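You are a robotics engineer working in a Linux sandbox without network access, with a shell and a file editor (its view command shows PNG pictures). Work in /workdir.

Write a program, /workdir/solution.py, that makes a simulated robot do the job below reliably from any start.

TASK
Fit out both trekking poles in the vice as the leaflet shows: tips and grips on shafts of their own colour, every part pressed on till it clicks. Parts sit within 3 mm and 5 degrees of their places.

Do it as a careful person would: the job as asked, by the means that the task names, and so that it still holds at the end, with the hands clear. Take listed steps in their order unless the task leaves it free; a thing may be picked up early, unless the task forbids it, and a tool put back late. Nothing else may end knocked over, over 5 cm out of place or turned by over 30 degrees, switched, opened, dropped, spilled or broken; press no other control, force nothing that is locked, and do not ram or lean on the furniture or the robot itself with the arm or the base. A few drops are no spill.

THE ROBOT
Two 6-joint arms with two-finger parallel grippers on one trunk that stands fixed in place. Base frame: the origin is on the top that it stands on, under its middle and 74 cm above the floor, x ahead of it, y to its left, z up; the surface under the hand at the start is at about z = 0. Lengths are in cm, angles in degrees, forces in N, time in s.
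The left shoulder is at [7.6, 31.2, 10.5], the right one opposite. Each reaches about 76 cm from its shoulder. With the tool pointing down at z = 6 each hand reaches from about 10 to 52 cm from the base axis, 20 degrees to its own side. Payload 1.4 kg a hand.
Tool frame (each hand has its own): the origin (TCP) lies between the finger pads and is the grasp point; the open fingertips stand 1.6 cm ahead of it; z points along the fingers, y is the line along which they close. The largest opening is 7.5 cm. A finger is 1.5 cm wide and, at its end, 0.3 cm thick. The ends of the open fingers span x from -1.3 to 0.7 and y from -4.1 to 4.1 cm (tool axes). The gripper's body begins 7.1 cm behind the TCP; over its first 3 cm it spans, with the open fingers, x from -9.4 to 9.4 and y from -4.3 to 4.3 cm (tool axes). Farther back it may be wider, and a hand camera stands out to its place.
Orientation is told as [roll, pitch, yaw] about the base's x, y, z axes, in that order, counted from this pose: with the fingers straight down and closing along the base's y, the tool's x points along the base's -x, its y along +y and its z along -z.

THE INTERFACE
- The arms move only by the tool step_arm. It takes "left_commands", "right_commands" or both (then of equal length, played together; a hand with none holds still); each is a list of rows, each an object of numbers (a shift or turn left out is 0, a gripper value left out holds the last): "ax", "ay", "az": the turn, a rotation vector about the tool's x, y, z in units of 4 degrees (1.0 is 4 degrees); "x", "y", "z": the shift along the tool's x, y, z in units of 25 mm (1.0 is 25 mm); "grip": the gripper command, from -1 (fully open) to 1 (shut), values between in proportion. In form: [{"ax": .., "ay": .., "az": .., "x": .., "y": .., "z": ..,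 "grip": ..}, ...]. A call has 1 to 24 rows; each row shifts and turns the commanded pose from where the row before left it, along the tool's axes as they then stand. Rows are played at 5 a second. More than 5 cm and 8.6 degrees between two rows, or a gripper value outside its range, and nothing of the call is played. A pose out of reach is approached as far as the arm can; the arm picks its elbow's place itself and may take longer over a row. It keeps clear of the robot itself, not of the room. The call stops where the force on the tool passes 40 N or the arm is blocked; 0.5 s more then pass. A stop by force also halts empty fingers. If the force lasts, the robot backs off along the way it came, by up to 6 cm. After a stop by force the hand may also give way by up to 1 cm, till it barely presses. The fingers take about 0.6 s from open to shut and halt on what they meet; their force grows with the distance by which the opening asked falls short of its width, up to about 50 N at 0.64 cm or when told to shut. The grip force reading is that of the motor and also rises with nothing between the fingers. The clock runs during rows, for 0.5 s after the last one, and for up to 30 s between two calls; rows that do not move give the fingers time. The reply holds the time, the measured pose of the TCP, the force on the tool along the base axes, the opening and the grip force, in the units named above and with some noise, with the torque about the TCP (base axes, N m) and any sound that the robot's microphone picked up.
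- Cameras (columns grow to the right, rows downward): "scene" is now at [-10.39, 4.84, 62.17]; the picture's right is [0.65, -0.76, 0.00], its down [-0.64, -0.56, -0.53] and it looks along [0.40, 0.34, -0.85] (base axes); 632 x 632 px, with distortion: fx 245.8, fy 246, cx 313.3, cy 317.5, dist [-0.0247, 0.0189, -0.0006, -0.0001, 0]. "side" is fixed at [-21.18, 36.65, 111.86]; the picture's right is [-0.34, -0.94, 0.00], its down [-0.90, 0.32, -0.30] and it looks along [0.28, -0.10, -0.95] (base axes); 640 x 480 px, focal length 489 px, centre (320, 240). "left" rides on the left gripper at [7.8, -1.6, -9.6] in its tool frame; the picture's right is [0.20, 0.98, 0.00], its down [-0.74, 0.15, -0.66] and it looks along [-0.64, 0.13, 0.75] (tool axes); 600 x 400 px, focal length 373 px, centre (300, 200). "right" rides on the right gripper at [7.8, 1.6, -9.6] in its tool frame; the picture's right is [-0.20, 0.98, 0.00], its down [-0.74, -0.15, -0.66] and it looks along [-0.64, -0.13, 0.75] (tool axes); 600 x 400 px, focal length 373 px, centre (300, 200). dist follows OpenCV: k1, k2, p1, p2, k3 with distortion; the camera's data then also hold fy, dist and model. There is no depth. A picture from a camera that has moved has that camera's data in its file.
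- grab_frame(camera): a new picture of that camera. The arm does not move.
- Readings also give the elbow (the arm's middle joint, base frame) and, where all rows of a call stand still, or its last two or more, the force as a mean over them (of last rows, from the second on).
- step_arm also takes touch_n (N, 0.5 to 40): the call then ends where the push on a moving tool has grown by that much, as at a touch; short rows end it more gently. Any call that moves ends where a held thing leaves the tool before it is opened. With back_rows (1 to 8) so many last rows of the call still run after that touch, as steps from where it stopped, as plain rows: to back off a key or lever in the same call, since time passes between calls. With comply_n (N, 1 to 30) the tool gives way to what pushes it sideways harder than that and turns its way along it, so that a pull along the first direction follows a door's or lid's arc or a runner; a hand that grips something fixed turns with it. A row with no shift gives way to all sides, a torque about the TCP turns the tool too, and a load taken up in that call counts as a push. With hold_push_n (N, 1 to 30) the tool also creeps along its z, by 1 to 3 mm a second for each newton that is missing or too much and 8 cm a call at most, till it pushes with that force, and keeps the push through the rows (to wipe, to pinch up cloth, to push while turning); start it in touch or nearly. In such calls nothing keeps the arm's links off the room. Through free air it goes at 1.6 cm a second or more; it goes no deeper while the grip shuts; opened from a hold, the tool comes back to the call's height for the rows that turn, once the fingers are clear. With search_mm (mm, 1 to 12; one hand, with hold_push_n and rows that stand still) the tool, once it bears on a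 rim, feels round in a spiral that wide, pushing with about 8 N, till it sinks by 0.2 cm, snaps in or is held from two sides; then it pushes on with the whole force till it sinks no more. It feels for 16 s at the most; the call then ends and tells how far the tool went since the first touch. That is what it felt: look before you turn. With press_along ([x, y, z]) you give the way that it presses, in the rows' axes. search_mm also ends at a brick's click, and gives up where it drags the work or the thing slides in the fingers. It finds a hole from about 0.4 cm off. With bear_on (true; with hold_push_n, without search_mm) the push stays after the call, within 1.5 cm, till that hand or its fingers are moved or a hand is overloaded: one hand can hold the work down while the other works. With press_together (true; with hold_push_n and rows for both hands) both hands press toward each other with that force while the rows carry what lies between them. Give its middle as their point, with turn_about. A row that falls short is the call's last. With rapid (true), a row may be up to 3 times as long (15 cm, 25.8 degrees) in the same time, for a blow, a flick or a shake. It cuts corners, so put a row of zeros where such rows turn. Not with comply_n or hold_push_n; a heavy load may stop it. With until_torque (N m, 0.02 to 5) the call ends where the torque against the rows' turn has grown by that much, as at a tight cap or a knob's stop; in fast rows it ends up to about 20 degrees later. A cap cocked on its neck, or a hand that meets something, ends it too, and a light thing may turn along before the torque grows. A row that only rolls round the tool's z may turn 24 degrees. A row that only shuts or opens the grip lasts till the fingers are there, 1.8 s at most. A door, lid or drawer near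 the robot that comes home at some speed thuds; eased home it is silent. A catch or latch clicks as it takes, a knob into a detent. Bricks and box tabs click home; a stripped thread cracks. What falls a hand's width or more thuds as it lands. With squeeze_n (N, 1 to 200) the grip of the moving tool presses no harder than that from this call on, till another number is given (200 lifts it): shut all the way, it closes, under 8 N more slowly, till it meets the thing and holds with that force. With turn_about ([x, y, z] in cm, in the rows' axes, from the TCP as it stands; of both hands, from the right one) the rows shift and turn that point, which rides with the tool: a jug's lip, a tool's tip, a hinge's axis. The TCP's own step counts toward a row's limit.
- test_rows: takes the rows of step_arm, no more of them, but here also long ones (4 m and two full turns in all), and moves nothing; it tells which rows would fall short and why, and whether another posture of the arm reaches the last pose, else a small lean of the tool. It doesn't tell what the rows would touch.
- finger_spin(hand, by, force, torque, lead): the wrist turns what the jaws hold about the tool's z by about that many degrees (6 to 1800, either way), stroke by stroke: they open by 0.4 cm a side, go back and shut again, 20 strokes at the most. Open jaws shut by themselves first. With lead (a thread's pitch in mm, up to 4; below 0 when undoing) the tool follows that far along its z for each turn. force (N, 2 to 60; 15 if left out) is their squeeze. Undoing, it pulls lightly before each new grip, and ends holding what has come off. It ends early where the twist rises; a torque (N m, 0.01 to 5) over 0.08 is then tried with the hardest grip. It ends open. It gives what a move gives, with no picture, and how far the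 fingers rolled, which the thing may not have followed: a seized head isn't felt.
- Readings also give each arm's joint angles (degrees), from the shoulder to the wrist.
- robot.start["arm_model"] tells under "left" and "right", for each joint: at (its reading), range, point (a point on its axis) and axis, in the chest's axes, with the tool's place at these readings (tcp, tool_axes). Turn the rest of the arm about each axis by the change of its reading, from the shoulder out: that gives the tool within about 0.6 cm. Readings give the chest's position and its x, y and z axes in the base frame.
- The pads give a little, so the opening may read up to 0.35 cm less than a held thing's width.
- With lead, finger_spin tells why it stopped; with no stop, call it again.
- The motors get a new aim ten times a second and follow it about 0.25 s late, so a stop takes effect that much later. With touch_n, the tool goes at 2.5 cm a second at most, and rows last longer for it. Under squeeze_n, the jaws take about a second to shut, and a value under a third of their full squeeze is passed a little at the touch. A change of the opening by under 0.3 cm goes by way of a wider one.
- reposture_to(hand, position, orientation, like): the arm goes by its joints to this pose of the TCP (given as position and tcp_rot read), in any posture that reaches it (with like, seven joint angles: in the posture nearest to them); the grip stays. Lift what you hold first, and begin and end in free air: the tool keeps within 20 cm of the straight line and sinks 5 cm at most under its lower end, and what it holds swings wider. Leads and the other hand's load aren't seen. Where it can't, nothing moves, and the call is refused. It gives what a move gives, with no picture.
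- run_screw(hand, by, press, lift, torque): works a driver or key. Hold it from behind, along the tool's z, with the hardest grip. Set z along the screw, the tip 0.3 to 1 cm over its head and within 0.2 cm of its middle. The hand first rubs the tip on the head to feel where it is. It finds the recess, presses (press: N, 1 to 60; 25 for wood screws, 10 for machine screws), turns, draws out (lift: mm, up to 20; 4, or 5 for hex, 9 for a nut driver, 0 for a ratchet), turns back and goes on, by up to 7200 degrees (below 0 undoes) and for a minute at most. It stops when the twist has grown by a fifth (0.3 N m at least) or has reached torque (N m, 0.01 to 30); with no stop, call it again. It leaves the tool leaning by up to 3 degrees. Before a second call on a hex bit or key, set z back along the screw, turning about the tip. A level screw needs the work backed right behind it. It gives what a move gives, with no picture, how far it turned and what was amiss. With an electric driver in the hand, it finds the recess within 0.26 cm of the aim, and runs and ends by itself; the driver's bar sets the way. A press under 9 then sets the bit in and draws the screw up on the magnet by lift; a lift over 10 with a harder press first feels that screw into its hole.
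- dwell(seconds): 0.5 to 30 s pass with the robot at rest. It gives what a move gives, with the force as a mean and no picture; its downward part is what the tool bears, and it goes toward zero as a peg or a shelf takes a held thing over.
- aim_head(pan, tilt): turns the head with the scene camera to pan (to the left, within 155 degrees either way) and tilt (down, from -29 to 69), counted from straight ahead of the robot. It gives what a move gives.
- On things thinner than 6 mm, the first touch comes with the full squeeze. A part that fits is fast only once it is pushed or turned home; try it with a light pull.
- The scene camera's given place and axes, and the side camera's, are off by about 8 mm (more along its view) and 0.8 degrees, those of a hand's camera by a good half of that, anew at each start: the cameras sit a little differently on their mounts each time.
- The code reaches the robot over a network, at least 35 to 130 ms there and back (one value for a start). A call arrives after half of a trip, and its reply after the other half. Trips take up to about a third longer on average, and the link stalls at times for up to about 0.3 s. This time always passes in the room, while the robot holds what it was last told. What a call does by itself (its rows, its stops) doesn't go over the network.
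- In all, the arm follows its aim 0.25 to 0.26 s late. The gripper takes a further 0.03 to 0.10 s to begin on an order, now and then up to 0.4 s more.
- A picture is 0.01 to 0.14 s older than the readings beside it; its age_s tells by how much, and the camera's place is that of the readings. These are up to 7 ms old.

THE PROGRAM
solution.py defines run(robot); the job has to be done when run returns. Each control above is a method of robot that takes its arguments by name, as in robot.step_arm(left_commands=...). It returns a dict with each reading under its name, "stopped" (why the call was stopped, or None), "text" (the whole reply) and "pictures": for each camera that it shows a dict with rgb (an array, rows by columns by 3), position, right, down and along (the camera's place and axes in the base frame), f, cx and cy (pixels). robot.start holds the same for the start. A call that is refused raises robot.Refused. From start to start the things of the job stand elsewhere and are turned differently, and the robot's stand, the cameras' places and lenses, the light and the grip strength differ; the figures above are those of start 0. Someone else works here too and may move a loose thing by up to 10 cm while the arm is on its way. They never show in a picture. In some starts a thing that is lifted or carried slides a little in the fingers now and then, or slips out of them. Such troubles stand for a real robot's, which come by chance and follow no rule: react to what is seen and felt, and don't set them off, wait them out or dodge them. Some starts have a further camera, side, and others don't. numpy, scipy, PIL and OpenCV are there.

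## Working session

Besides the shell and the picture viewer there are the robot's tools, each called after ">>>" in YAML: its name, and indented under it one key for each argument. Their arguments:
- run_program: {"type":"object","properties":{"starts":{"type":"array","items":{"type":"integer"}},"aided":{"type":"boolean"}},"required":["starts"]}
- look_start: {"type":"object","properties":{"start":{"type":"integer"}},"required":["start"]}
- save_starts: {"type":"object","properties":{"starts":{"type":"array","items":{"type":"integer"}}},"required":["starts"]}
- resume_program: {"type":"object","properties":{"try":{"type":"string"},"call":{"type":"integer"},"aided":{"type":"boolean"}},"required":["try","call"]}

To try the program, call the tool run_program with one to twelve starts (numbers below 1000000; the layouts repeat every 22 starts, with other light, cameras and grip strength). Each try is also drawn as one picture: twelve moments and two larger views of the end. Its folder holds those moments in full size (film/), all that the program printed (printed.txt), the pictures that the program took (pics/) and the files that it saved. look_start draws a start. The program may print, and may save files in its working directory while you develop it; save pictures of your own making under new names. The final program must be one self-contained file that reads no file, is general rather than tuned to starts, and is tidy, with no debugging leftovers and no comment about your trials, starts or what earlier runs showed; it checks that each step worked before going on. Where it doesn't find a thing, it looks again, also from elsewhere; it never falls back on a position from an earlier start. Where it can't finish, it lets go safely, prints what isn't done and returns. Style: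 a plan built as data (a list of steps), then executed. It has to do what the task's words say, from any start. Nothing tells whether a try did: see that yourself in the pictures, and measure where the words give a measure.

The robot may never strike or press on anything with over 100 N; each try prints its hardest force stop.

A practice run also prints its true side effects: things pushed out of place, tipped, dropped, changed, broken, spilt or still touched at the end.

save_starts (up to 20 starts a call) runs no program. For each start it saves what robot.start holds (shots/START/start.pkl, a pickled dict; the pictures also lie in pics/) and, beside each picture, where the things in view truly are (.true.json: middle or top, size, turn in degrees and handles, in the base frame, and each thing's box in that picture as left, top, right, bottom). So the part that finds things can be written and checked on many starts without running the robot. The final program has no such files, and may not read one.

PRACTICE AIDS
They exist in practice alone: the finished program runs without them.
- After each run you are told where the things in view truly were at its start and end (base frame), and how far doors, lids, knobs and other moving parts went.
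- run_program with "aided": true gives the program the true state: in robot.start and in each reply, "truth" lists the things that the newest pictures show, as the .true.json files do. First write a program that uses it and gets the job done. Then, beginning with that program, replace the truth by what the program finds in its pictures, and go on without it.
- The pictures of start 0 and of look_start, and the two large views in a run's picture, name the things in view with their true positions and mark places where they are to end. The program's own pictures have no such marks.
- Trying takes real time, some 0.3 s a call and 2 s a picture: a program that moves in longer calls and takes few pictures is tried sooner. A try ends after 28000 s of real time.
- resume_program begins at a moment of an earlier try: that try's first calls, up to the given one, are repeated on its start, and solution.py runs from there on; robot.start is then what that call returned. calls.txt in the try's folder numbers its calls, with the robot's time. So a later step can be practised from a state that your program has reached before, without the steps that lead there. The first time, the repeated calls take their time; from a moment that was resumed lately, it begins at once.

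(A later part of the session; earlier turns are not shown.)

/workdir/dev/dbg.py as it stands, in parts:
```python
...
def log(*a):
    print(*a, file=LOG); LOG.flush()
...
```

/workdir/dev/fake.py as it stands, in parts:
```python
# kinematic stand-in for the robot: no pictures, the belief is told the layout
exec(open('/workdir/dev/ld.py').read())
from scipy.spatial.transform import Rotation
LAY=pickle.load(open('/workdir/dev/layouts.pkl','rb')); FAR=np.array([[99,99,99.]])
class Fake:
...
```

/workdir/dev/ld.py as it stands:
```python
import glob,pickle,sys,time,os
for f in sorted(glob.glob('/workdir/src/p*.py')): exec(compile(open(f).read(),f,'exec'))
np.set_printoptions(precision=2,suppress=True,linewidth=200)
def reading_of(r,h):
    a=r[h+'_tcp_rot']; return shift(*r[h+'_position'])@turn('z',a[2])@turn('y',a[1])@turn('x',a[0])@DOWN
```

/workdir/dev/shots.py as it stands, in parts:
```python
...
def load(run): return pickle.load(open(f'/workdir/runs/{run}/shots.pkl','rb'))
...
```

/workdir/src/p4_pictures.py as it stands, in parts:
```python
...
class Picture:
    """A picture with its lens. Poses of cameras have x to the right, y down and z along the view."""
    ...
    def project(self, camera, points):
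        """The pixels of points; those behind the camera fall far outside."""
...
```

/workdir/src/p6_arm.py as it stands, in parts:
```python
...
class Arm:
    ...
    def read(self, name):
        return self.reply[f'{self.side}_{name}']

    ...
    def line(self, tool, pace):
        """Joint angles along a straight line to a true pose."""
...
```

>>> run_program:
  starts: [4,5,6,9,10,11,13,15,16,17,18,20]
  aided: true

```text
start 4: the program ran to its end; ended at 512 s after 332 calls; force stops 0; side effects: none; picture: runs/013_start4/film.png
truly, at the start (base frame, cm): red pole tip middle [7.5, 47.5, 4.6], turned -94.0 degrees; mud basket middle [13.4, 53.1, 1.8], turned -94.0 degrees; rubber foot middle [6.9, 53.5, 2.8], turned -94.0 degrees; red pole grip middle [14.0, 47.1, 7.0], turned -94.0 degrees; grip cap middle [1.9, 50.3, 2.0], turned -94.0 degrees; blue pole tip middle [22.2, -8.1, 4.6], turned -84.0 degrees; mud basket middle [28.3, -13.5, 1.8], turned -84.0 degrees; rubber foot middle [21.9, -14.2, 2.8], turned -84.0 degrees; blue pole grip middle [28.7, -7.4, 7.0], turned -84.0 degrees; grip cap middle [16.7, -11.3, 2.0], turned -84.0 degrees; leaflet middle [39.8, 23.0, 13.3], turned -91.0 degrees; right peg board middle [23.5, -11.0, 1.3], turned -84.0 degrees; left peg board middle [8.7, 50.4, 1.3], turned -94.0 degrees
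truly, at the end (base frame, cm): red pole tip middle [16.1, 36.6, 9.4], turned -168.0 degrees; mud basket middle [16.0, 36.5, 7.8], turned -139.0 degrees; rubber foot middle [16.2, 36.6, 12.4], turned -134.0 degrees; red pole grip middle [16.0, 27.5, 10.5], turned -144.0 degrees; grip cap middle [16.0, 27.5, 16.5], turned -174.0 degrees; blue pole tip middle [16.1, 18.4, 9.4], turned 21.0 degrees; mud basket middle [16.0, 18.5, 7.8], turned -34.0 degrees; rubber foot middle [16.1, 18.4, 12.4], turned -62.0 degrees; blue pole grip middle [16.0, 9.5, 10.5], turned -89.0 degrees; grip cap middle [16.0, 9.5, 16.5], turned -73.0 degrees; left peg board middle [8.7, 50.4, 1.3], turned -94.0 degrees; leaflet middle [39.8, 23.0, 13.3], turned -91.0 degrees; right peg board middle [23.6, -11.0, 1.3], turned -83.0 degrees

start 5: the program ran to its end; ended at 555 s after 390 calls; force stops 0; side effects: none; picture: runs/013_start5/film.png
truly, at the start (base frame, cm): red pole tip middle [21.0, 5.8, 4.6], turned -123.0 degrees; mud basket middle [28.9, 7.9, 1.8], turned -123.0 degrees; rubber foot middle [23.4, 11.4, 2.8], turned -123.0 degrees; red pole grip middle [26.5, 2.3, 7.0], turned -123.0 degrees; grip cap middle [17.4, 11.0, 2.0], turned -123.0 degrees; blue pole tip middle [12.4, -48.9, 4.6], turned -84.0 degrees; mud basket middle [18.5, -54.3, 1.8], turned -84.0 degrees; rubber foot middle [12.1, -55.0, 2.8], turned -84.0 degrees; blue pole grip middle [18.8, -48.2, 7.0], turned -84.0 degrees; grip cap middle [6.9, -52.1, 2.0], turned -84.0 degrees; leaflet middle [41.6, -29.6, 13.3], turned -74.0 degrees; left peg board middle [23.4, 7.8, 1.3], turned -123.0 degrees; right peg board middle [13.7, -51.8, 1.3], turned -84.0 degrees
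truly, at the end (base frame, cm): red pole tip middle [16.1, -3.4, 9.4], turned -26.0 degrees; mud basket middle [16.0, -3.5, 7.8], turned -76.0 degrees; rubber foot middle [16.1, -3.3, 12.4], turned -93.0 degrees; red pole grip middle [16.0, -12.5, 10.5], turned -106.0 degrees; grip cap middle [16.0, -12.5, 16.5], turned -131.0 degrees; blue pole tip middle [16.1, -21.5, 9.4], turned 75.0 degrees; mud basket middle [16.0, -21.5, 7.8], turned 10.0 degrees; rubber foot middle [16.1, -21.5, 12.4], turned 25.0 degrees; blue pole grip middle [16.0, -30.5, 10.5], turned -56.0 degrees; grip cap middle [16.0, -30.5, 16.5], turned 19.0 degrees; right peg board middle [13.7, -51.8, 1.3], turned -83.0 degrees; leaflet middle [41.6, -29.6, 13.3], turned -74.0 degrees; left peg board middle [23.4, 7.8, 1.3], turned -123.0 degrees

start 6: the program ran to its end; ended at 413 s after 250 calls; force stops 0; side effects: trek grip red is still touched; picture: runs/013_start6/film.png
truly, at the start (base frame, cm): red pole tip middle [25.8, 11.0, 4.6], turned -72.0 degrees; mud basket middle [29.2, 18.4, 1.8], turned -72.0 degrees; rubber foot middle [23.0, 16.4, 2.8], turned -72.0 degrees; red pole grip middle [32.0, 13.0, 7.0], turned -72.0 degrees; grip cap middle [19.5, 11.6, 2.0], turned -72.0 degrees; blue pole tip middle [15.2, -44.9, 4.6], turned -76.0 degrees; mud basket middle [22.0, -49.3, 1.8], turned -76.0 degrees; rubber foot middle [15.7, -50.9, 2.8], turned -76.0 degrees; blue pole grip middle [21.5, -43.2, 7.0], turned -76.0 degrees; grip cap middle [10.2, -48.7, 2.0], turned -76.0 degrees; right peg board middle [16.9, -47.5, 1.3], turned -76.0 degrees; left peg board middle [25.8, 14.2, 1.3], turned -72.0 degrees
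truly, at the end (base frame, cm): red pole tip middle [16.0, -3.5, 9.5], turned -2.0 degrees; mud basket middle [16.0, -3.5, 7.9], turned -72.0 degrees; rubber foot middle [16.1, -3.4, 12.5], turned -72.0 degrees; red pole grip middle [15.9, -12.5, 10.6], turned -70.0 degrees; grip cap middle [19.5, 11.6, 2.0], turned -72.0 degrees; blue pole tip middle [16.0, -21.5, 9.5], turned 82.0 degrees; mud basket middle [16.0, -21.5, 7.9], turned 11.0 degrees; rubber foot middle [16.1, -21.5, 12.5], turned 26.0 degrees; blue pole grip middle [21.5, -43.2, 7.0], turned -76.0 degrees; grip cap middle [10.2, -48.7, 2.0], turned -76.0 degrees; leaflet middle [43.3, -18.3, 13.3], turned -85.0 degrees; left peg board middle [25.8, 14.2, 1.3], turned -72.0 degrees; right peg board middle [16.9, -47.5, 1.3], turned -76.0 degrees
trouble red grip it did not click

start 9: the program ran to its end; ended at 93 s after 54 calls; force stops 0; side effects: trek tip red is still touched; picture: runs/013_start9/film.png
truly, at the start (base frame, cm): red pole tip middle [11.3, 54.1, 4.6], turned -72.0 degrees; mud basket middle [14.7, 61.5, 1.8], turned -72.0 degrees; rubber foot middle [8.5, 59.5, 2.8], turned -72.0 degrees; red pole grip middle [17.5, 56.0, 7.0], turned -72.0 degrees; grip cap middle [5.0, 54.6, 2.0], turned -72.0 degrees; blue pole tip middle [24.4, -5.6, 4.6], turned -125.0 degrees; mud basket middle [25.5, -13.6, 1.8], turned -125.0 degrees; rubber foot middle [20.1, -9.9, 2.8], turned -125.0 degrees; blue pole grip middle [29.7, -9.3, 7.0], turned -125.0 degrees; grip cap middle [18.2, -4.3, 2.0], turned -125.0 degrees; leaflet middle [38.4, 29.1, 13.3], turned -99.0 degrees; right peg board middle [23.5, -8.6, 1.3], turned -125.0 degrees; left peg board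 middle [11.3, 57.2, 1.3], turned -72.0 degrees
truly, at the end (base frame, cm): red pole tip middle [16.0, 36.5, 9.8], turned 170.0 degrees; mud basket middle [14.7, 61.5, 1.8], turned -72.0 degrees; rubber foot middle [8.5, 59.5, 2.8], turned -72.0 degrees; red pole grip middle [17.5, 56.0, 7.0], turned -72.0 degrees; grip cap middle [5.0, 54.6, 2.0], turned -72.0 degrees; blue pole tip middle [24.4, -5.6, 4.6], turned -125.0 degrees; mud basket middle [25.5, -13.6, 1.8], turned -125.0 degrees; rubber foot middle [20.1, -9.9, 2.8], turned -125.0 degrees; blue pole grip middle [29.7, -9.3, 7.0], turned -125.0 degrees; grip cap middle [18.2, -4.3, 2.0], turned -125.0 degrees; left peg board middle [11.3, 57.2, 1.3], turned -72.0 degrees; leaflet middle [38.4, 29.1, 13.3], turned -99.0 degrees; right peg board middle [23.5, -8.6, 1.3], turned -125.0 degrees
trouble red tip it did not click

start 10: the program ran to its end; ended at 496 s after 333 calls; force stops 0; side effects: none; picture: runs/013_start10/film.png
truly, at the start (base frame, cm): red pole tip middle [5.0, 45.3, 4.6], turned -62.0 degrees; mud basket middle [7.1, 53.2, 1.8], turned -62.0 degrees; rubber foot middle [1.3, 50.2, 2.8], turned -62.0 degrees; red pole grip middle [10.7, 48.3, 7.0], turned -62.0 degrees; grip cap middle [-1.3, 44.8, 2.0], turned -62.0 degrees; blue pole tip middle [16.6, -7.2, 4.6], turned -68.0 degrees; mud basket middle [24.0, -10.7, 1.8], turned -68.0 degrees; rubber foot middle [18.0, -13.2, 2.8], turned -68.0 degrees; blue pole grip middle [22.7, -4.8, 7.0], turned -68.0 degrees; grip cap middle [12.2, -11.7, 2.0], turned -68.0 degrees; leaflet middle [37.2, 33.8, 13.3], turned -83.0 degrees; left peg board middle [4.5, 48.4, 1.3], turned -62.0 degrees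; right peg board middle [18.7, -9.6, 1.3], turned -68.0 degrees
truly, at the end (base frame, cm): red pole tip middle [16.0, 36.5, 9.4], turned 173.0 degrees; mud basket middle [16.0, 36.5, 7.8], turned -137.0 degrees; rubber foot middle [16.0, 36.5, 12.4], turned -132.0 degrees; red pole grip middle [16.0, 27.5, 10.5], turned -123.0 degrees; grip cap middle [-1.3, 44.8, 2.0], turned -62.0 degrees; blue pole tip middle [16.0, 18.5, 9.4], turned -10.0 degrees; mud basket middle [16.0, 18.5, 7.8], turned -29.0 degrees; rubber foot middle [16.0, 18.5, 12.4], turned -63.0 degrees; blue pole grip middle [16.0, 9.5, 10.5], turned -67.0 degrees; grip cap middle [16.0, 9.5, 16.5], turned -50.0 degrees; left peg board middle [4.5, 48.4, 1.3], turned -62.0 degrees; leaflet middle [37.2, 33.8, 13.3], turned -83.0 degrees; right peg board middle [18.7, -9.7, 1.3], turned -68.0 degrees
skip red cap

start 11: the program ran to its end; ended at 517 s after 354 calls; force stops 0; side effects: none; picture: runs/013_start11/film.png
truly, at the start (base frame, cm): red pole tip middle [6.8, 50.8, 4.6], turned -61.0 degrees; mud basket middle [8.6, 58.7, 1.8], turned -61.0 degrees; rubber foot middle [2.9, 55.5, 2.8], turned -61.0 degrees; red pole grip middle [12.4, 54.0, 7.0], turned -61.0 degrees; grip cap middle [0.5, 50.1, 2.0], turned -61.0 degrees; blue pole tip middle [16.4, -5.3, 4.6], turned -93.0 degrees; mud basket middle [21.5, -11.6, 1.8], turned -93.0 degrees; rubber foot middle [15.0, -11.3, 2.8], turned -93.0 degrees; blue pole grip middle [22.8, -5.7, 7.0], turned -93.0 degrees; grip cap middle [10.4, -7.5, 2.0], turned -93.0 degrees; leaflet middle [43.6, 13.2, 13.3], turned -89.0 degrees; right peg board middle [17.2, -8.4, 1.3], turned -93.0 degrees; left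 peg board middle [6.1, 53.9, 1.3], turned -61.0 degrees
truly, at the end (base frame, cm): red pole tip middle [16.1, 36.6, 9.4], turned 180.0 degrees; mud basket middle [16.0, 36.5, 7.8], turned -156.0 degrees; rubber foot middle [16.2, 36.7, 12.4], turned -126.0 degrees; red pole grip middle [16.0, 27.5, 10.5], turned -125.0 degrees; grip cap middle [16.0, 27.5, 16.5], turned -155.0 degrees; blue pole tip middle [16.1, 18.5, 9.4], turned 16.0 degrees; mud basket middle [16.0, 18.5, 7.8], turned -60.0 degrees; rubber foot middle [16.1, 18.4, 12.4], turned -66.0 degrees; blue pole grip middle [16.0, 9.5, 10.5], turned -93.0 degrees; grip cap middle [16.0, 9.5, 16.5], turned -75.0 degrees; left peg board middle [6.1, 53.9, 1.3], turned -61.0 degrees; right peg board middle [17.2, -8.4, 1.3], turned -93.0 degrees; leaflet middle [43.6, 13.2, 13.3], turned -89.0 degrees

start 13: the program ran to its end; ended at 518 s after 347 calls; force stops 0; side effects: none; picture: runs/013_start13/film.png
truly, at the start (base frame, cm): red pole tip middle [8.7, 49.3, 4.6], turned -72.0 degrees; mud basket middle [12.1, 56.7, 1.8], turned -72.0 degrees; rubber foot middle [5.9, 54.7, 2.8], turned -72.0 degrees; red pole grip middle [14.9, 51.3, 7.0], turned -72.0 degrees; grip cap middle [2.4, 49.9, 2.0], turned -72.0 degrees; blue pole tip middle [18.7, -5.8, 4.6], turned -98.0 degrees; mud basket middle [23.3, -12.6, 1.8], turned -98.0 degrees; rubber foot middle [16.9, -11.6, 2.8], turned -98.0 degrees; blue pole grip middle [25.2, -6.8, 7.0], turned -98.0 degrees; grip cap middle [12.6, -7.5, 2.0], turned -98.0 degrees; leaflet middle [43.6, 35.7, 13.3], turned -105.0 degrees; right peg board middle [19.3, -8.9, 1.3], turned -98.0 degrees; left peg board middle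 [8.8, 52.5, 1.3], turned -72.0 degrees
truly, at the end (base frame, cm): red pole tip middle [16.0, 36.6, 9.4], turned -172.0 degrees; mud basket middle [16.0, 36.5, 7.8], turned -144.0 degrees; rubber foot middle [16.0, 36.6, 12.4], turned -128.0 degrees; red pole grip middle [16.0, 27.5, 10.5], turned -134.0 degrees; grip cap middle [16.0, 27.5, 16.5], turned -153.0 degrees; blue pole tip middle [16.1, 18.4, 9.4], turned -7.0 degrees; mud basket middle [16.0, 18.5, 7.8], turned -80.0 degrees; rubber foot middle [16.1, 18.4, 12.4], turned -72.0 degrees; blue pole grip middle [16.0, 9.5, 10.5], turned -100.0 degrees; grip cap middle [16.0, 9.5, 16.5], turned -82.0 degrees; left peg board middle [8.7, 52.5, 1.3], turned -72.0 degrees; leaflet middle [43.6, 35.7, 13.3], turned -105.0 degrees; right peg board middle [19.3, -9.0, 1.3], turned -98.0 degrees

start 15: the program ran to its end; ended at 149 s after 79 calls; force stops 0; side effects: none; picture: runs/013_start15/film.png
truly, at the start (base frame, cm): red pole tip middle [21.7, 13.8, 4.6], turned -98.0 degrees; mud basket middle [28.0, 19.0, 1.8], turned -98.0 degrees; rubber foot middle [21.5, 19.9, 2.8], turned -98.0 degrees; red pole grip middle [28.1, 13.0, 7.0], turned -98.0 degrees; grip cap middle [16.3, 17.1, 2.0], turned -98.0 degrees; blue pole tip middle [3.1, -46.5, 4.6], turned -81.0 degrees; mud basket middle [9.4, -51.5, 1.8], turned -81.0 degrees; rubber foot middle [3.0, -52.5, 2.8], turned -81.0 degrees; blue pole grip middle [9.5, -45.5, 7.0], turned -81.0 degrees; grip cap middle [-2.3, -49.8, 2.0], turned -81.0 degrees; leaflet middle [39.0, -28.0, 13.3], turned -81.0 degrees; left peg board middle [23.1, 16.7, 1.3], turned -98.0 degrees; right peg board middle [4.5, -49.3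, 1.3], turned -81.0 degrees
truly, at the end (base frame, cm): red pole tip middle [16.0, -3.5, 9.5], turned -21.0 degrees; mud basket middle [28.0, 19.0, 1.8], turned -98.0 degrees; rubber foot middle [21.5, 19.9, 2.8], turned -98.0 degrees; red pole grip middle [28.1, 13.0, 7.0], turned -98.0 degrees; grip cap middle [16.3, 17.1, 2.0], turned -98.0 degrees; blue pole tip middle [5.5, -54.0, 1.7], turned 17.0 degrees; mud basket middle [9.4, -51.6, 1.8], turned -81.0 degrees; rubber foot middle [3.0, -52.6, 2.8], turned -82.0 degrees; blue pole grip middle [9.5, -45.5, 7.0], turned -81.0 degrees; grip cap middle [-2.3, -49.8, 2.0], turned -81.0 degrees; right peg board middle [4.5, -49.3, 1.3], turned -81.0 degrees; left peg board middle [23.1, 16.7, 1.3], turned -98.0 degrees; leaflet middle [39.0, -28.0, 13.3], turned -81.0 degrees
trouble blue tip the arm was stopped: stopped in row 13 (right hand): the held thing left the tool; the commanded pose is now the measured one

start 16: the program ran to its end; ended at 535 s after 358 calls; force stops 0; side effects: none; picture: runs/013_start16/film.png
truly, at the start (base frame, cm): red pole tip middle [13.5, 8.1, 4.6], turned -87.0 degrees; mud basket middle [18.7, 14.3, 1.8], turned -87.0 degrees; rubber foot middle [12.2, 14.0, 2.8], turned -87.0 degrees; red pole grip middle [20.0, 8.4, 7.0], turned -87.0 degrees; grip cap middle [7.6, 10.3, 2.0], turned -87.0 degrees; blue pole tip middle [4.6, -45.7, 4.6], turned -106.0 degrees; mud basket middle [8.2, -53.0, 1.8], turned -106.0 degrees; rubber foot middle [1.9, -51.1, 2.8], turned -106.0 degrees; blue pole grip middle [10.8, -47.5, 7.0], turned -106.0 degrees; grip cap middle [-1.7, -46.4, 2.0], turned -106.0 degrees; leaflet middle [40.1, -8.1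, 13.3], turned -87.0 degrees; left peg board middle [14.3, 11.1, 1.3], turned -87.0 degrees; right peg board middle [4.7, -48.8, 1.3], turned -106.0 degrees
truly, at the end (base frame, cm): red pole tip middle [16.0, -3.4, 9.4], turned -11.0 degrees; mud basket middle [16.0, -3.5, 7.8], turned -85.0 degrees; rubber foot middle [16.0, -3.4, 12.4], turned -99.0 degrees; red pole grip middle [16.0, -12.5, 10.5], turned -83.0 degrees; grip cap middle [16.0, -12.5, 16.5], turned -128.0 degrees; blue pole tip middle [16.0, -21.5, 9.5], turned 79.0 degrees; mud basket middle [16.0, -21.5, 7.9], turned 5.0 degrees; rubber foot middle [16.1, -21.4, 12.5], turned 30.0 degrees; blue pole grip middle [16.0, -30.5, 10.5], turned -41.0 degrees; grip cap middle [16.0, -30.5, 16.5], turned 43.0 degrees; right peg board middle [4.7, -48.8, 1.3], turned -106.0 degrees; left peg board middle [14.3, 11.1, 1.3], turned -87.0 degrees

start 17: the program ran to its end; ended at 544 s after 386 calls; force stops 0; side effects: none; picture: runs/013_start17/film.png
truly, at the start (base frame, cm): red pole tip middle [14.3, 10.8, 4.6], turned -100.0 degrees; mud basket middle [20.8, 15.8, 1.8], turned -100.0 degrees; rubber foot middle [14.4, 16.9, 2.8], turned -100.0 degrees; red pole grip middle [20.7, 9.7, 7.0], turned -100.0 degrees; grip cap middle [9.1, 14.3, 2.0], turned -100.0 degrees; blue pole tip middle [9.7, -47.4, 4.6], turned -94.0 degrees; mud basket middle [14.8, -53.8, 1.8], turned -94.0 degrees; rubber foot middle [8.3, -53.4, 2.8], turned -94.0 degrees; blue pole grip middle [16.2, -47.9, 7.0], turned -94.0 degrees; grip cap middle [3.7, -49.5, 2.0], turned -94.0 degrees; leaflet middle [39.5, -21.1, 13.3], turned -83.0 degrees; right peg board middle [10.5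, -50.5, 1.3], turned -94.0 degrees; left peg board middle [15.8, 13.6, 1.3], turned -100.0 degrees
truly, at the end (base frame, cm): red pole tip middle [16.0, -3.5, 9.5], turned -23.0 degrees; mud basket middle [16.0, -3.5, 7.9], turned -103.0 degrees; rubber foot middle [16.0, -3.4, 12.5], turned 145.0 degrees; red pole grip middle [16.0, -12.5, 10.5], turned -109.0 degrees; grip cap middle [16.0, -12.5, 16.5], turned -132.0 degrees; blue pole tip middle [16.0, -21.5, 9.4], turned 83.0 degrees; mud basket middle [16.0, -21.5, 7.8], turned 11.0 degrees; rubber foot middle [16.1, -21.4, 12.4], turned 25.0 degrees; blue pole grip middle [16.0, -30.5, 10.5], turned -50.0 degrees; grip cap middle [16.0, -30.5, 16.5], turned 29.0 degrees; right peg board middle [10.5, -50.5, 1.3], turned -94.0 degrees; leaflet middle [39.5, -21.1, 13.3], turned -83.0 degrees; left peg board middle [15.9, 13.6, 1.3], turned -100.0 degrees

start 18: the program ran to its end; ended at 541 s after 378 calls; force stops 0; side effects: none; picture: runs/013_start18/film.png
truly, at the start (base frame, cm): red pole tip middle [11.6, 10.5, 4.6], turned -100.0 degrees; mud basket middle [18.0, 15.5, 1.8], turned -100.0 degrees; rubber foot middle [11.6, 16.6, 2.8], turned -100.0 degrees; red pole grip middle [18.0, 9.4, 7.0], turned -100.0 degrees; grip cap middle [6.3, 14.0, 2.0], turned -100.0 degrees; blue pole tip middle [10.3, -47.1, 4.6], turned -80.0 degrees; mud basket middle [16.7, -52.1, 1.8], turned -80.0 degrees; rubber foot middle [10.3, -53.2, 2.8], turned -80.0 degrees; blue pole grip middle [16.7, -46.0, 7.0], turned -80.0 degrees; grip cap middle [5.0, -50.5, 2.0], turned -80.0 degrees; right peg board middle [11.8, -49.9, 1.3], turned -80.0 degrees; leaflet middle [41.8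, -7.6, 13.3], turned -99.0 degrees; left peg board middle [13.1, 13.3, 1.3], turned -100.0 degrees
truly, at the end (base frame, cm): red pole tip middle [16.0, -3.5, 9.4], turned -30.0 degrees; mud basket middle [16.0, -3.5, 7.8], turned -84.0 degrees; rubber foot middle [15.9, -3.5, 12.4], turned -106.0 degrees; red pole grip middle [16.0, -12.5, 10.5], turned -105.0 degrees; grip cap middle [16.0, -12.5, 16.5], turned 168.0 degrees; blue pole tip middle [16.0, -21.5, 9.5], turned 83.0 degrees; mud basket middle [16.0, -21.5, 7.9], turned 37.0 degrees; rubber foot middle [16.1, -21.4, 12.5], turned 25.0 degrees; blue pole grip middle [16.0, -30.5, 10.5], turned -56.0 degrees; grip cap middle [16.0, -30.5, 16.5], turned 30.0 degrees; right peg board middle [11.8, -49.9, 1.3], turned -80.0 degrees; left peg board middle [13.0, 13.3, 1.3], turned -100.0 degrees

start 20: the program crashed; ended at 9 s after 3 calls; force stops 0; side effects: none; picture: runs/013_start20/film.png
truly, at the start (base frame, cm): red pole tip middle [21.9, 3.3, 4.6], turned -105.0 degrees; mud basket middle [28.7, 7.7, 1.8], turned -105.0 degrees; rubber foot middle [22.5, 9.3, 2.8], turned -105.0 degrees; red pole grip middle [28.2, 1.6, 7.0], turned -105.0 degrees; grip cap middle [16.9, 7.2, 2.0], turned -105.0 degrees; blue pole tip middle [2.4, -53.8, 4.6], turned -87.0 degrees; mud basket middle [8.2, -59.5, 1.8], turned -87.0 degrees; rubber foot middle [1.7, -59.8, 2.8], turned -87.0 degrees; blue pole grip middle [8.9, -53.4, 7.0], turned -87.0 degrees; grip cap middle [-3.3, -56.5, 2.0], turned -87.0 degrees; leaflet middle [39.9, -33.2, 13.3], turned -82.0 degrees; left peg board middle [23.6, 5.9, 1.3], turned -105.0 degrees; right peg board middle [3.6, -56.7,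 1.3], turned -87.0 degrees
truly, at the end (base frame, cm): red pole tip middle [21.9, 3.3, 4.6], turned -105.0 degrees; mud basket middle [28.7, 7.7, 1.8], turned -105.0 degrees; rubber foot middle [22.5, 9.3, 2.8], turned -105.0 degrees; red pole grip middle [28.2, 1.6, 7.0], turned -105.0 degrees; grip cap middle [16.9, 7.2, 2.0], turned -105.0 degrees; blue pole tip middle [2.4, -53.8, 4.6], turned -87.0 degrees; mud basket middle [8.2, -59.5, 1.8], turned -87.0 degrees; rubber foot middle [1.7, -59.8, 2.8], turned -87.0 degrees; blue pole grip middle [8.9, -53.4, 7.0], turned -87.0 degrees; grip cap middle [-3.3, -56.5, 2.0], turned -87.0 degrees; leaflet middle [39.9, -33.2, 13.3], turned -82.0 degrees; right peg board middle [3.6, -56.7, 1.3], turned -87.0 degrees; left peg board middle [23.6, 5.9, 1.3], turned -105.0 degrees
trouble None the arm was stopped: stopped in row 12 (left hand): the arm was blocked (forearm on something outside); the commanded pose is now the measured one
Traceback (most recent call last):
  File "solution.py", line 1178, in run
    f.begin()
    ~~~~~~~^^
  File "solution.py", line 1129, in new
    try: out = old(self, *a, **k)
               ~~~^^^^^^^^^^^^^^^
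  File "solution.py", line 964, in begin
    arm.glide(arm.rest())
    ~~~~~~~~~^^^^^^^^^^^^
  File "solution.py", line 774, in glide
    raise Trouble(f'the arm was stopped: {stopped}')
<run_path>.Trouble: the arm was stopped: stopped in row 12 (left hand): the arm was blocked (forearm on something outside); the commanded pose is now the measured one

During handling of the above exception, another exception occurred:

Traceback (most recent call last):
  File "solution.py", line 1191, in run
    report(f, part)
    ~~~~~~^^^^^^^^^
  File "solution.py", line 1165, in report
    T = f.belief.pose(part); p = moved(T, f.belief.things[part].shape.middle); kind = part.split()[1]
                                          ~~~~~~~~~~~~~~~^^^^^^
KeyError: None
```

```bash
cd /workdir; echo == 6; tail -32 runs/013_start6/log.txt | cut -c1-200; echo == 9; tail -28 runs/013_start9/log.txt | cut -c1-200; echo == 15; tail -14 runs/013_start15/log.txt| cut -c1-250; echo == 20; cat runs/013_start20/log.txt | cut -c1-250; grep -c MOVED runs/013*/log.txt; grep -c FAILED runs/013*/log.txt
```

```text
== 6
  #229 t=386 R 1 rows  grip 1.00 [31.07 13.54  8.35] F [-0.4  0.3 -0.4] w 3.04 53.2 
  #230 t=388 R 6 rows   [30.94 13.36 11.24] F [-1.  -2.6 -1.6] w 3.04 53.3 
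    pic66 part  [-0.03  0.02 -0.01 -0.19  0.33 -0.  ] ok 0.99 n=148 
    pic66 red   [ 0.06  0.04  0.01  0.01 -0.    0.11] ok 1.00 n=48 
    BELIEF red grip [31.57 12.93  9.9 ] foot 3.95 tilt 0.5 TRUE ([31.8, 12.9, 9.9], 0, [3.9, 15.9])
place red grip 61.25556713514478
route [11.28 16.   16.23]
  #232 t=393 R 18 rows   [ 15.07 -14.38  16.18] F [-0.8  1.2  0.4] w 3.04 52.8 
  #233 t=395 R 4 rows   [ 14.79 -12.05  16.13] F [-0.1 -0.9 -0.7] w 3.04 52.6 
    pic67 part  [-0.    0.01  0.01 -0.05  0.    0.  ] ok 0.99 n=148 
    pic67 vice  [-0.02 -0.12 -0.07  0.2  -0.05 -0.06] ok 0.89 n=247 
  #235 t=397 R 2 rows   [ 14.88 -11.92  15.2 ] F [-0.9  0.7  0.6] w 3.04 52.8 
    pic68 part  [ 0.    0.   -0.01 -0.01 -0.01  0.  ] ok 1.00 n=148 
    pic68 vice  [-0.    0.01 -0.01  0.09 -0.04 -0.01] ok 0.85 n=255 
press
  #237 t=400 R 16 rows {'touch_n': 12}  [ 14.89 -11.91  14.22] F [ 0.7  0.7 -1.2] w 3.04 52.8 {'stopped': "stopped in row 8 (right hand): the force on the tool changed by as much as was asked; the com
  #238 t=401 R 2 rows   [ 14.92 -11.87  14.12] F [-0.1 -0.6 -0.1] w 3.04 52.4 
  #239 t=402 R 2 rows   [ 14.91 -11.87  13.9 ] F [-0.4  0.4  0.7] w 3.04 52.4 
  #240 t=404 R 2 rows   [ 14.95 -11.89  13.6 ] F [0.4 1.4 0.9] w 3.04 52.4 
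  #241 t=405 R 2 rows   [ 14.87 -11.87  13.45] F [ 0.4 -0.5  1. ] w 3.04 53.2 
  #242 t=406 R 2 rows   [ 14.91 -11.88  13.24] F [-0.2 -0.2  0.2] w 3.04 52.8 
  #243 t=407 R 2 rows   [ 14.94 -11.89  12.98] F [-0.5 -0.6  1.9] w 3.04 53.7 
  #244 t=408 R 2 rows   [ 14.95 -11.89  12.83] F [-1.   0.2  0.7] w 3.04 52.9 
  #245 t=409 R 2 rows   [ 14.94 -11.85  12.6 ] F [-0.9  0.6 -0.5] w 3.04 52.9 
  #246 t=410 R 2 rows   [ 14.88 -11.82  12.41] F [ 0.5 -0.1  0.1] w 3.04 53.0 
  #247 t=411 R 2 rows   [ 14.81 -11.88  12.18] F [1.7 1.  1.3] w 3.04 52.5 
  #248 t=412 R 2 rows   [ 14.89 -11.9   11.96] F [1.3 0.3 0.3] w 3.04 52.6 
  #249 t=413 R 2 rows   [ 14.89 -11.92  11.81] F [0.6 0.1 0.8] w 3.04 52.8 
TROUBLE in press it did not click
TROUBLE in place it did not click
    pic69 part  [ 0.01  0.   -0.    0.    0.07 -0.  ] ok 0.98 n=131 
    BELIEF red grip [ 15.61 -12.46  10.53] foot 4.58 tilt 0.3 TRUE ([15.9, -12.5, 10.6], 0, [4.7, 16.6])
== 9
  #34 t=72 L 14 rows   [18.77 37.55 11.85] F [-1.7 -0.5 -1.1] w 1.53 52.8 
  #35 t=73 L 4 rows   [16.33 36.13 12.08] F [ 0.8 -1.1  0.9] w 1.53 52.9 
    pic8 part  [ 0.02  0.01 -0.04 -0.09 -0.38 -0.  ] ok 0.99 n=81 
    pic8 vice  [ 0.48 -0.08  0.01 -0.09  0.02  0.05] ok 0.92 n=122 
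  #37 t=75 L 2 rows   [15.65 35.88 10.71] F [ 0.1 -0.5 -0.9] w 1.53 52.9 
    pic9 part  [ 0.01  0.   -0.01 -0.03 -0.05 -0.  ] ok 0.98 n=81 
    pic9 vice  [-0.04  0.    0.03  0.01  0.02  0.16] ok 0.94 n=115 
  #39 t=76 L 1 rows   [15.66 36.08 10.67] F [ 0.1 -0.1 -1.1] w 1.53 53.0 
    pic10 part  [ 0.    0.   -0.01 -0.01 -0.04 -0.  ] ok 0.98 n=82 
    pic10 vice  [ 0.02 -0.03  0.01 -0.   -0.03  0.02] ok 0.94 n=109 
press
  #41 t=80 L 9 rows {'touch_n': 12}  [15.75 36.03  9.17] F [1.7 3.1 9.8] w 1.53 53.1 
  #42 t=81 L 2 rows   [15.72 36.12  9.11] F [ 1.4  0.6 11.8] w 1.53 53.0 
  #43 t=82 L 2 rows   [15.74 36.06  9.03] F [ 0.8  1.3 14.7] w 1.53 53.3 
  #44 t=83 L 2 rows   [15.74 36.06  9.03] F [ 0.9  0.4 13.8] w 1.53 53.0 
  #45 t=84 L 2 rows   [15.74 36.06  9.03] F [ 1.1  0.8 13.3] w 1.53 52.8 
  #46 t=85 L 2 rows   [15.74 36.06  9.03] F [ 1.   1.  13.3] w 1.53 53.0 
  #47 t=86 L 2 rows   [15.74 36.06  9.03] F [ 1.1  0.1 14.3] w 1.53 53.0 
  #48 t=87 L 2 rows   [15.74 36.06  9.03] F [ 1.1  0.9 13.9] w 1.53 53.5 
  #49 t=88 L 2 rows   [15.74 36.06  9.03] F [ 1.6  0.3 13.9] w 1.53 52.6 
  #50 t=89 L 2 rows   [15.74 36.06  9.03] F [ 1.5  1.7 13.9] w 1.53 52.5 
  #51 t=90 L 2 rows   [15.74 36.06  9.03] F [ 1.   0.7 13.9] w 1.53 53.3 
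  #52 t=91 L 2 rows   [15.74 36.06  9.03] F [ 2.9  1.3 13.3] w 1.53 53.1 
  #53 t=92 L 2 rows   [15.74 36.06  9.03] F [ 1.3  0.9 13.8] w 1.53 53.3 
TROUBLE in press it did not click
TROUBLE in place it did not click
    pic11 part  [ 0. -0. -0.  0. -0.  0.] ok 0.94 n=72 
    BELIEF red tip [15.63 36.01  9.81] foot 6.23 tilt 0.2 TRUE ([16.0, 36.5, 9.8], 0, [6.2, 13.4])
== 15
    pic17 blue  [-0.05 -0.    0.01  0.11  0.03 -0.04] ok 0.97 n=477 
  #73 t=140 R 2 rows   [  3.27 -47.26   4.32] F [-1.   0.2 -0.3] w 3.61 0.1 
    pic18 blue  [-0.05  0.01 -0.    0.02  0.02 -0.08] ok 0.95 n=497 
  #75 t=142 R 1 rows  grip 1.00 [  3.23 -47.29   4.29] F [ 0.1 -0.4 -0.3] w 1.54 59.7 
  #76 t=144 R 6 rows   [  3.39 -47.3    7.27] F [-0.6  1.   0. ] w 1.54 59.7 
    pic19 part  [-0.04 -0.02 -0.06  0.01  0.35 -0.  ] ok 0.82 n=91 
    pic19 blue  [-0.02  0.04 -0.   -0.01 -0.02 -0.02] ok 0.97 n=320 
    BELIEF blue tip [  3.29 -47.19   7.58] foot 4.00 tilt 0.4 TRUE ([3.2, -46.5, 7.6], 0, [4.0, 11.2])
place blue tip 38.435170522868326
route [ 7.25 22.   12.02]
  #78 t=148 R 13 rows   [  4.04 -47.61  14.25] F [-0.8 -1.1  0.8] w 0.0 46.1 {'stopped': 'stopped in row 13 (right hand): the held thing left the tool; the commanded pose is now the measured one', 'stopped in row 13 (right hand)': 'the held thing lef
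TROUBLE in place the arm was stopped: stopped in row 13 (right hand): the held thing left the tool; the commanded pose is now the measured one
    pic20 part  [0. 0. 0. 0. 0. 0.] FAILED 0.01 n=76 
    BELIEF blue tip [  3.87 -47.77  14.57] foot 11.02 tilt 8.3 TRUE ([5.5, -54.0, 1.7], 98, [-0.3, 3.8])
== 20
begin
  #1 t=3 L 5 rows   [39.7  29.84 17.97] F [4.7 0.5 1.6] w 7.47 0.1 
  #2 t=6 L 9 rows   [25.04 29.9  21.88] F [ 1.3 -0.5  2.1] w 7.47 0.0 
  #3 t=9 L 14 rows   [21.46 39.37 22.88] F [ 0.4 -4.4 -1.1] w 7.47 0.1 {'stopped': 'stopped in row 12 (left hand): the arm was blocked (forearm on something outside); the commanded pose is now the measured one', 'stops so far': 1, 'stopped in row 12 
TROUBLE in begin the arm was stopped: stopped in row 12 (left hand): the arm was blocked (forearm on something outside); the commanded pose is now the measured one
runs/013_start10/log.txt:0
runs/013_start11/log.txt:0
runs/013_start13/log.txt:0
runs/013_start15/log.txt:0
runs/013_start16/log.txt:0
runs/013_start17/log.txt:0
runs/013_start18/log.txt:0
runs/013_start20/log.txt:0
runs/013_start4/log.txt:0
runs/013_start5/log.txt:0
runs/013_start6/log.txt:0
runs/013_start9/log.txt:0
runs/013_start10/log.txt:0
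runs/013_start11/log.txt:0
runs/013_start13/log.txt:1
runs/013_start15/log.txt:1
runs/013_start16/log.txt:1
runs/013_start17/log.txt:1
runs/013_start18/log.txt:2
runs/013_start20/log.txt:0
runs/013_start4/log.txt:0
runs/013_start5/log.txt:0
runs/013_start6/log.txt:1
runs/013_start9/log.txt:0
```

View /workdir/runs/013_start20/film.png

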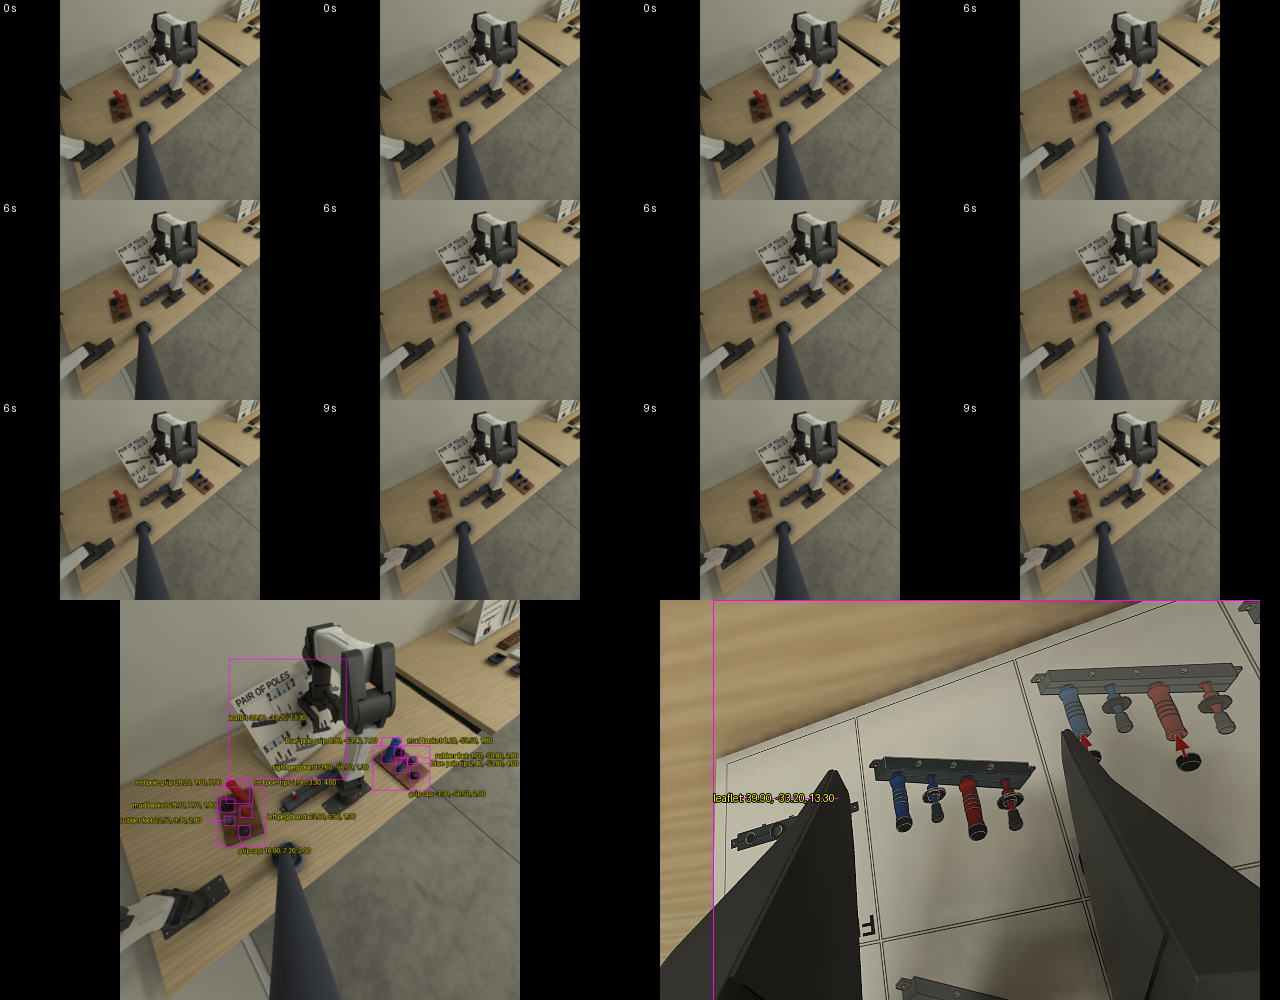

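```bash
cd /workdir; ls shots/20 shots/20/pics shots/14/pics 2>/dev/null | head -30; python3 - <<'EOF'
import pickle,cv2,numpy as np
ims=[]
for n in (20,14):
    s=pickle.load(open(f'/workdir/shots/{n}/start.pkl','rb'))
    print(n,list(s['pictures']), s['left_position'], s['right_position'])
    row=[]
    for k in ('scene','side','left'):
        if k in s['pictures']:
            im=s['pictures'][k]['rgb']; im=cv2.resize(im,(int(im.shape[1]*400/im.shape[0]),400)); row.append(im)
    r=np.hstack(row); o=np.zeros((400,1540,3),np.uint8); o[:,:r.shape[1]]=r; ims.append(o)
cv2.imwrite('/workdir/dev/m0.png',np.vstack(ims)[...,::-1])
EOF
```

```text
shots/14/pics:
000_left.json
000_left.png
000_left.true.json
000_right.json
000_right.png
000_right.true.json
000_scene.json
000_scene.png
000_scene.true.json
000_side.json
000_side.png
000_side.true.json

shots/20:
pics
start.pkl

shots/20/pics:
000_left.json
000_left.png
000_left.true.json
000_right.json
000_right.png
000_right.true.json
000_scene.json
000_scene.png
000_scene.true.json
000_side.json
000_side.png
20 ['scene', 'right', 'left', 'side'] [39.73, 29.78, 13.15] [29.27, -37.61, 13.08]
14 ['scene', 'right', 'left', 'side'] [39.95, 29.8, 12.02] [30.64, -29.98, 13.06]
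```

View /workdir/dev/m0.png

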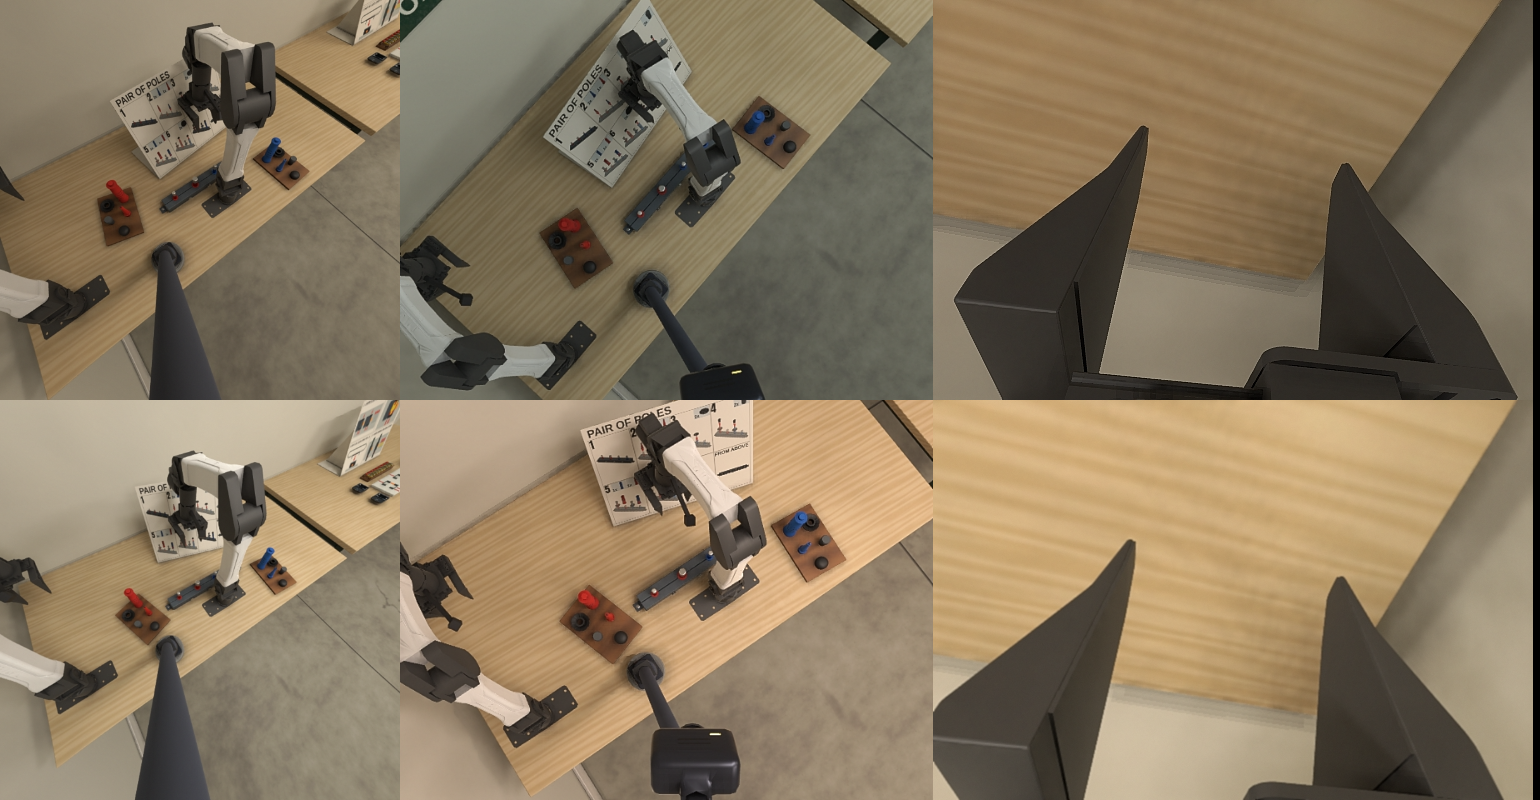

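```bash
cd /workdir; python3 - <<'EOF'
import re,glob,numpy as np
for f in sorted(glob.glob('runs/013*/log.txt')):
    L=open(f).read().split('\n'); cur=''
    for i,l in enumerate(L):
        if l.startswith(('pick','place')): cur=' '.join(l.split()[:3])
        m=re.match(r'\s+pic\d+ (\w+)\s+\[(.*?)\]',l)
        if m:
            v=np.array(m[2].split(),float)
            if 'FAILED' in l or (m[1]=='part' and (np.abs(v[:3]).max()>.25 or np.abs(v[3:]).max()>2.5)): print(f[9:17],cur,l.strip()[:120])
EOF
grep -n -A12 "pick red cap" runs/013_start10/log.txt | cut -c1-200; grep -c refused runs/013*/log.txt | tr '\n' ' '
```

```text
start10/ place red tip pic11 part  [-0.04 -0.   -0.31  0.02 -0.26  0.01] ok 0.98 n=146
start10/ place blue cap pic90 part  [ 0.03 -0.01 -0.3   0.02  0.18  0.  ] ok 0.97 n=95
start13/ place red tip pic12 part  [ 0.01 -0.15 -0.32  0.84  0.83  0.02] ok 1.00 n=139
start13/ place blue grip pic81 vice  [ 0.  0.  0.  0.  0. -0.] FAILED 0.51 n=79
start15/ place red tip pic11 part  [-0.02  0.04 -0.56  0.31 -0.57 -0.  ] ok 0.97 n=135
start15/ place blue tip pic20 part  [0. 0. 0. 0. 0. 0.] FAILED 0.01 n=76
start16/ place red tip pic10 part  [ 0.15  0.17 -0.68 -0.64  1.57 -0.01] ok 0.93 n=134
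start16/ pick blue tip pic18 part  [0. 0. 0. 0. 0. 0.] FAILED 0.63 n=84
start16/ place red cap pic87 part  [-0.13 -0.02 -0.26 -0.   -0.26 -0.01] ok 0.98 n=94
start16/ place blue cap pic97 part  [-0.14  0.04 -0.36 -0.06 -0.81 -0.03] ok 1.00 n=95
start17/ pick blue tip pic20 part  [0. 0. 0. 0. 0. 0.] FAILED 0.56 n=75
start17/ place blue tip pic23 part  [-0.11  0.04 -0.29 -0.31 -0.66 -0.  ] ok 0.99 n=135
start17/ place red cap pic90 part  [-0.03 -0.07 -0.38  0.31 -0.04 -0.01] ok 0.98 n=92
start17/ place blue cap pic101 part  [-0.15 -0.   -0.33 -0.15 -0.75 -0.03] ok 0.93 n=90
start18/ place red tip pic11 part  [-0.05  0.02 -0.49 -0.05  0.06  0.01] ok 0.94 n=142
start18/ pick blue tip pic19 part  [0. 0. 0. 0. 0. 0.] FAILED 0.44 n=80
start18/ place blue tip pic24 part  [-0.06 -0.01 -0.27  0.14  0.04  0.  ] ok 0.96 n=142
start18/ place blue grip pic80 vice  [-0.  0.  0.  0. -0. -0.] FAILED 0.34 n=135
start18/ place red cap pic90 part  [-0.15  0.05 -0.28 -0.07 -0.23 -0.01] ok 0.97 n=91
start4/l place blue tip pic21 part  [ 0.02  0.04 -0.29  0.27  0.23 -0.01] ok 0.94 n=142
start4/l place blue cap pic92 part  [-0.05  0.01 -0.34  0.01  0.01  0.  ] ok 0.99 n=92
start5/l place red tip pic13 part  [-0.09  0.03 -0.47 -0.11 -0.41  0.01] ok 0.96 n=151
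start5/l place blue tip pic25 part  [-0.15 -0.05 -0.4  -0.47 -1.11  0.  ] ok 0.96 n=141
start5/l place red basket pic40 part  [-0.05 -0.01 -0.27  0.12 -0.18  0.  ] ok 0.86 n=126
start5/l place red cap pic104 part  [-0.07  0.02 -0.33  0.15 -0.19  0.  ] ok 1.00 n=89
start6/l place red tip pic11 part  [ 0.08  0.11 -0.54  0.17 -0.02 -0.01] ok 0.94 n=157
start6/l pick blue tip pic19 part  [0. 0. 0. 0. 0. 0.] FAILED 0.56 n=72
376:pick red cap
377-route [12.56 19.   17.01]
378-  #283 t=431 L 5 rows   [15.94 10.96 18.99] F [ 0.3 -1.  -1.6] w 5.84 0.1 
379-  #284 t=436 L 19 rows   [20.83 34.29 19.07] F [ 0.1 -0.4 -1.4] w 5.84 0.0 
380-  #285 t=440 L 19 rows   [ 5.41 40.23 17.12] F [ 1.4 -0.2  0.9] w 5.84 0.0 
381-    pic81 red   [-0.03 -0.04  0.02  0.01  0.04 -0.08] ok 1.00 n=108 
382-  #287 t=442 L 1 rows  grip -0.41 [ 5.36 40.25 17.1 ] F [ 0.7 -0.2 -0.9] w 5.37 0.0 
383-  refused: ches the last pose from here; it does with the tool turned by [-3.0, -12.0, -9.0] degrees about the base axes)
384-  refused: ches the last pose from here; it does with the tool turned by [-6.0, -11.0, -9.0] degrees about the base axes)
385-  refused: aches the last pose from here; it does with the tool turned by [-10.0, -9.0, 6.0] degrees about the base axes)
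386-  refused: ches the last pose from here; it does with the tool turned by [-7.0, -10.0, -9.0] degrees about the base axes)
387-  refused: ches the last pose from here; it does with the tool turned by [-3.0, -12.0, -8.0] degrees about the base axes)
388-  refused: ches the last pose from here; it does with the tool turned by [-5.0, -12.0, -8.0] degrees about the base axes)
runs/013_start10/log.txt:15 runs/013_start11/log.txt:2 runs/013_start13/log.txt:1 runs/013_start15/log.txt:0 runs/013_start16/log.txt:10 runs/013_start17/log.txt:29 runs/013_start18/log.txt:25 runs/013_start20/log.txt:0 runs/013_start4/log.txt:0 runs/013_start5/log.txt:0 runs/013_start6/log.txt:1 runs/013_start9/log.txt:0 
```

```bash
cd /workdir; cat > dev/t_top.py <<'EOF'
exec(open('/workdir/dev/ld.py').read())
LAY=pickle.load(open('/workdir/dev/layouts.pkl','rb')); ims=[]
for n in (20,15,0):
    s=pickle.load(open(f'/workdir/shots/{n}/start.pkl','rb')); p=Picture(s,'scene'); vy=LAY[n]['vice'][1]
    xs=np.arange(70,-20,-1/4); ys=np.arange(vy+90,vy-90,-1/4)
    pl=np.stack(np.meshgrid(xs,ys,[0.],indexing='ij'),-1)[:,:,0]
    im=cv2.remap(s['pictures']['scene']['rgb'],np.float32(p.project(p.given,pl)-.5),None,cv2.INTER_LINEAR)
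    for x in range(-10,70,10): cv2.putText(im,str(x),(0,(70-x)*4+4),0,.4,(255,255,0)); cv2.line(im,(20,(70-x)*4),(720,(70-x)*4),(255,255,0)) if x in(-10,50,60) else 0
    for y in range(-80,90,10): cv2.putText(im,str(y),((90-y)*4-8,10),0,.35,(255,255,0)); cv2.line(im,((90-y)*4,12),((90-y)*4,360),(0,255,255)) if abs(y) in(70,80) else 0
    ims.append(im)
cv2.imwrite('/workdir/dev/m0.png',np.vstack(ims)[...,::-1])
EOF
python3 dev/t_top.py
```

```text
(no output)
```

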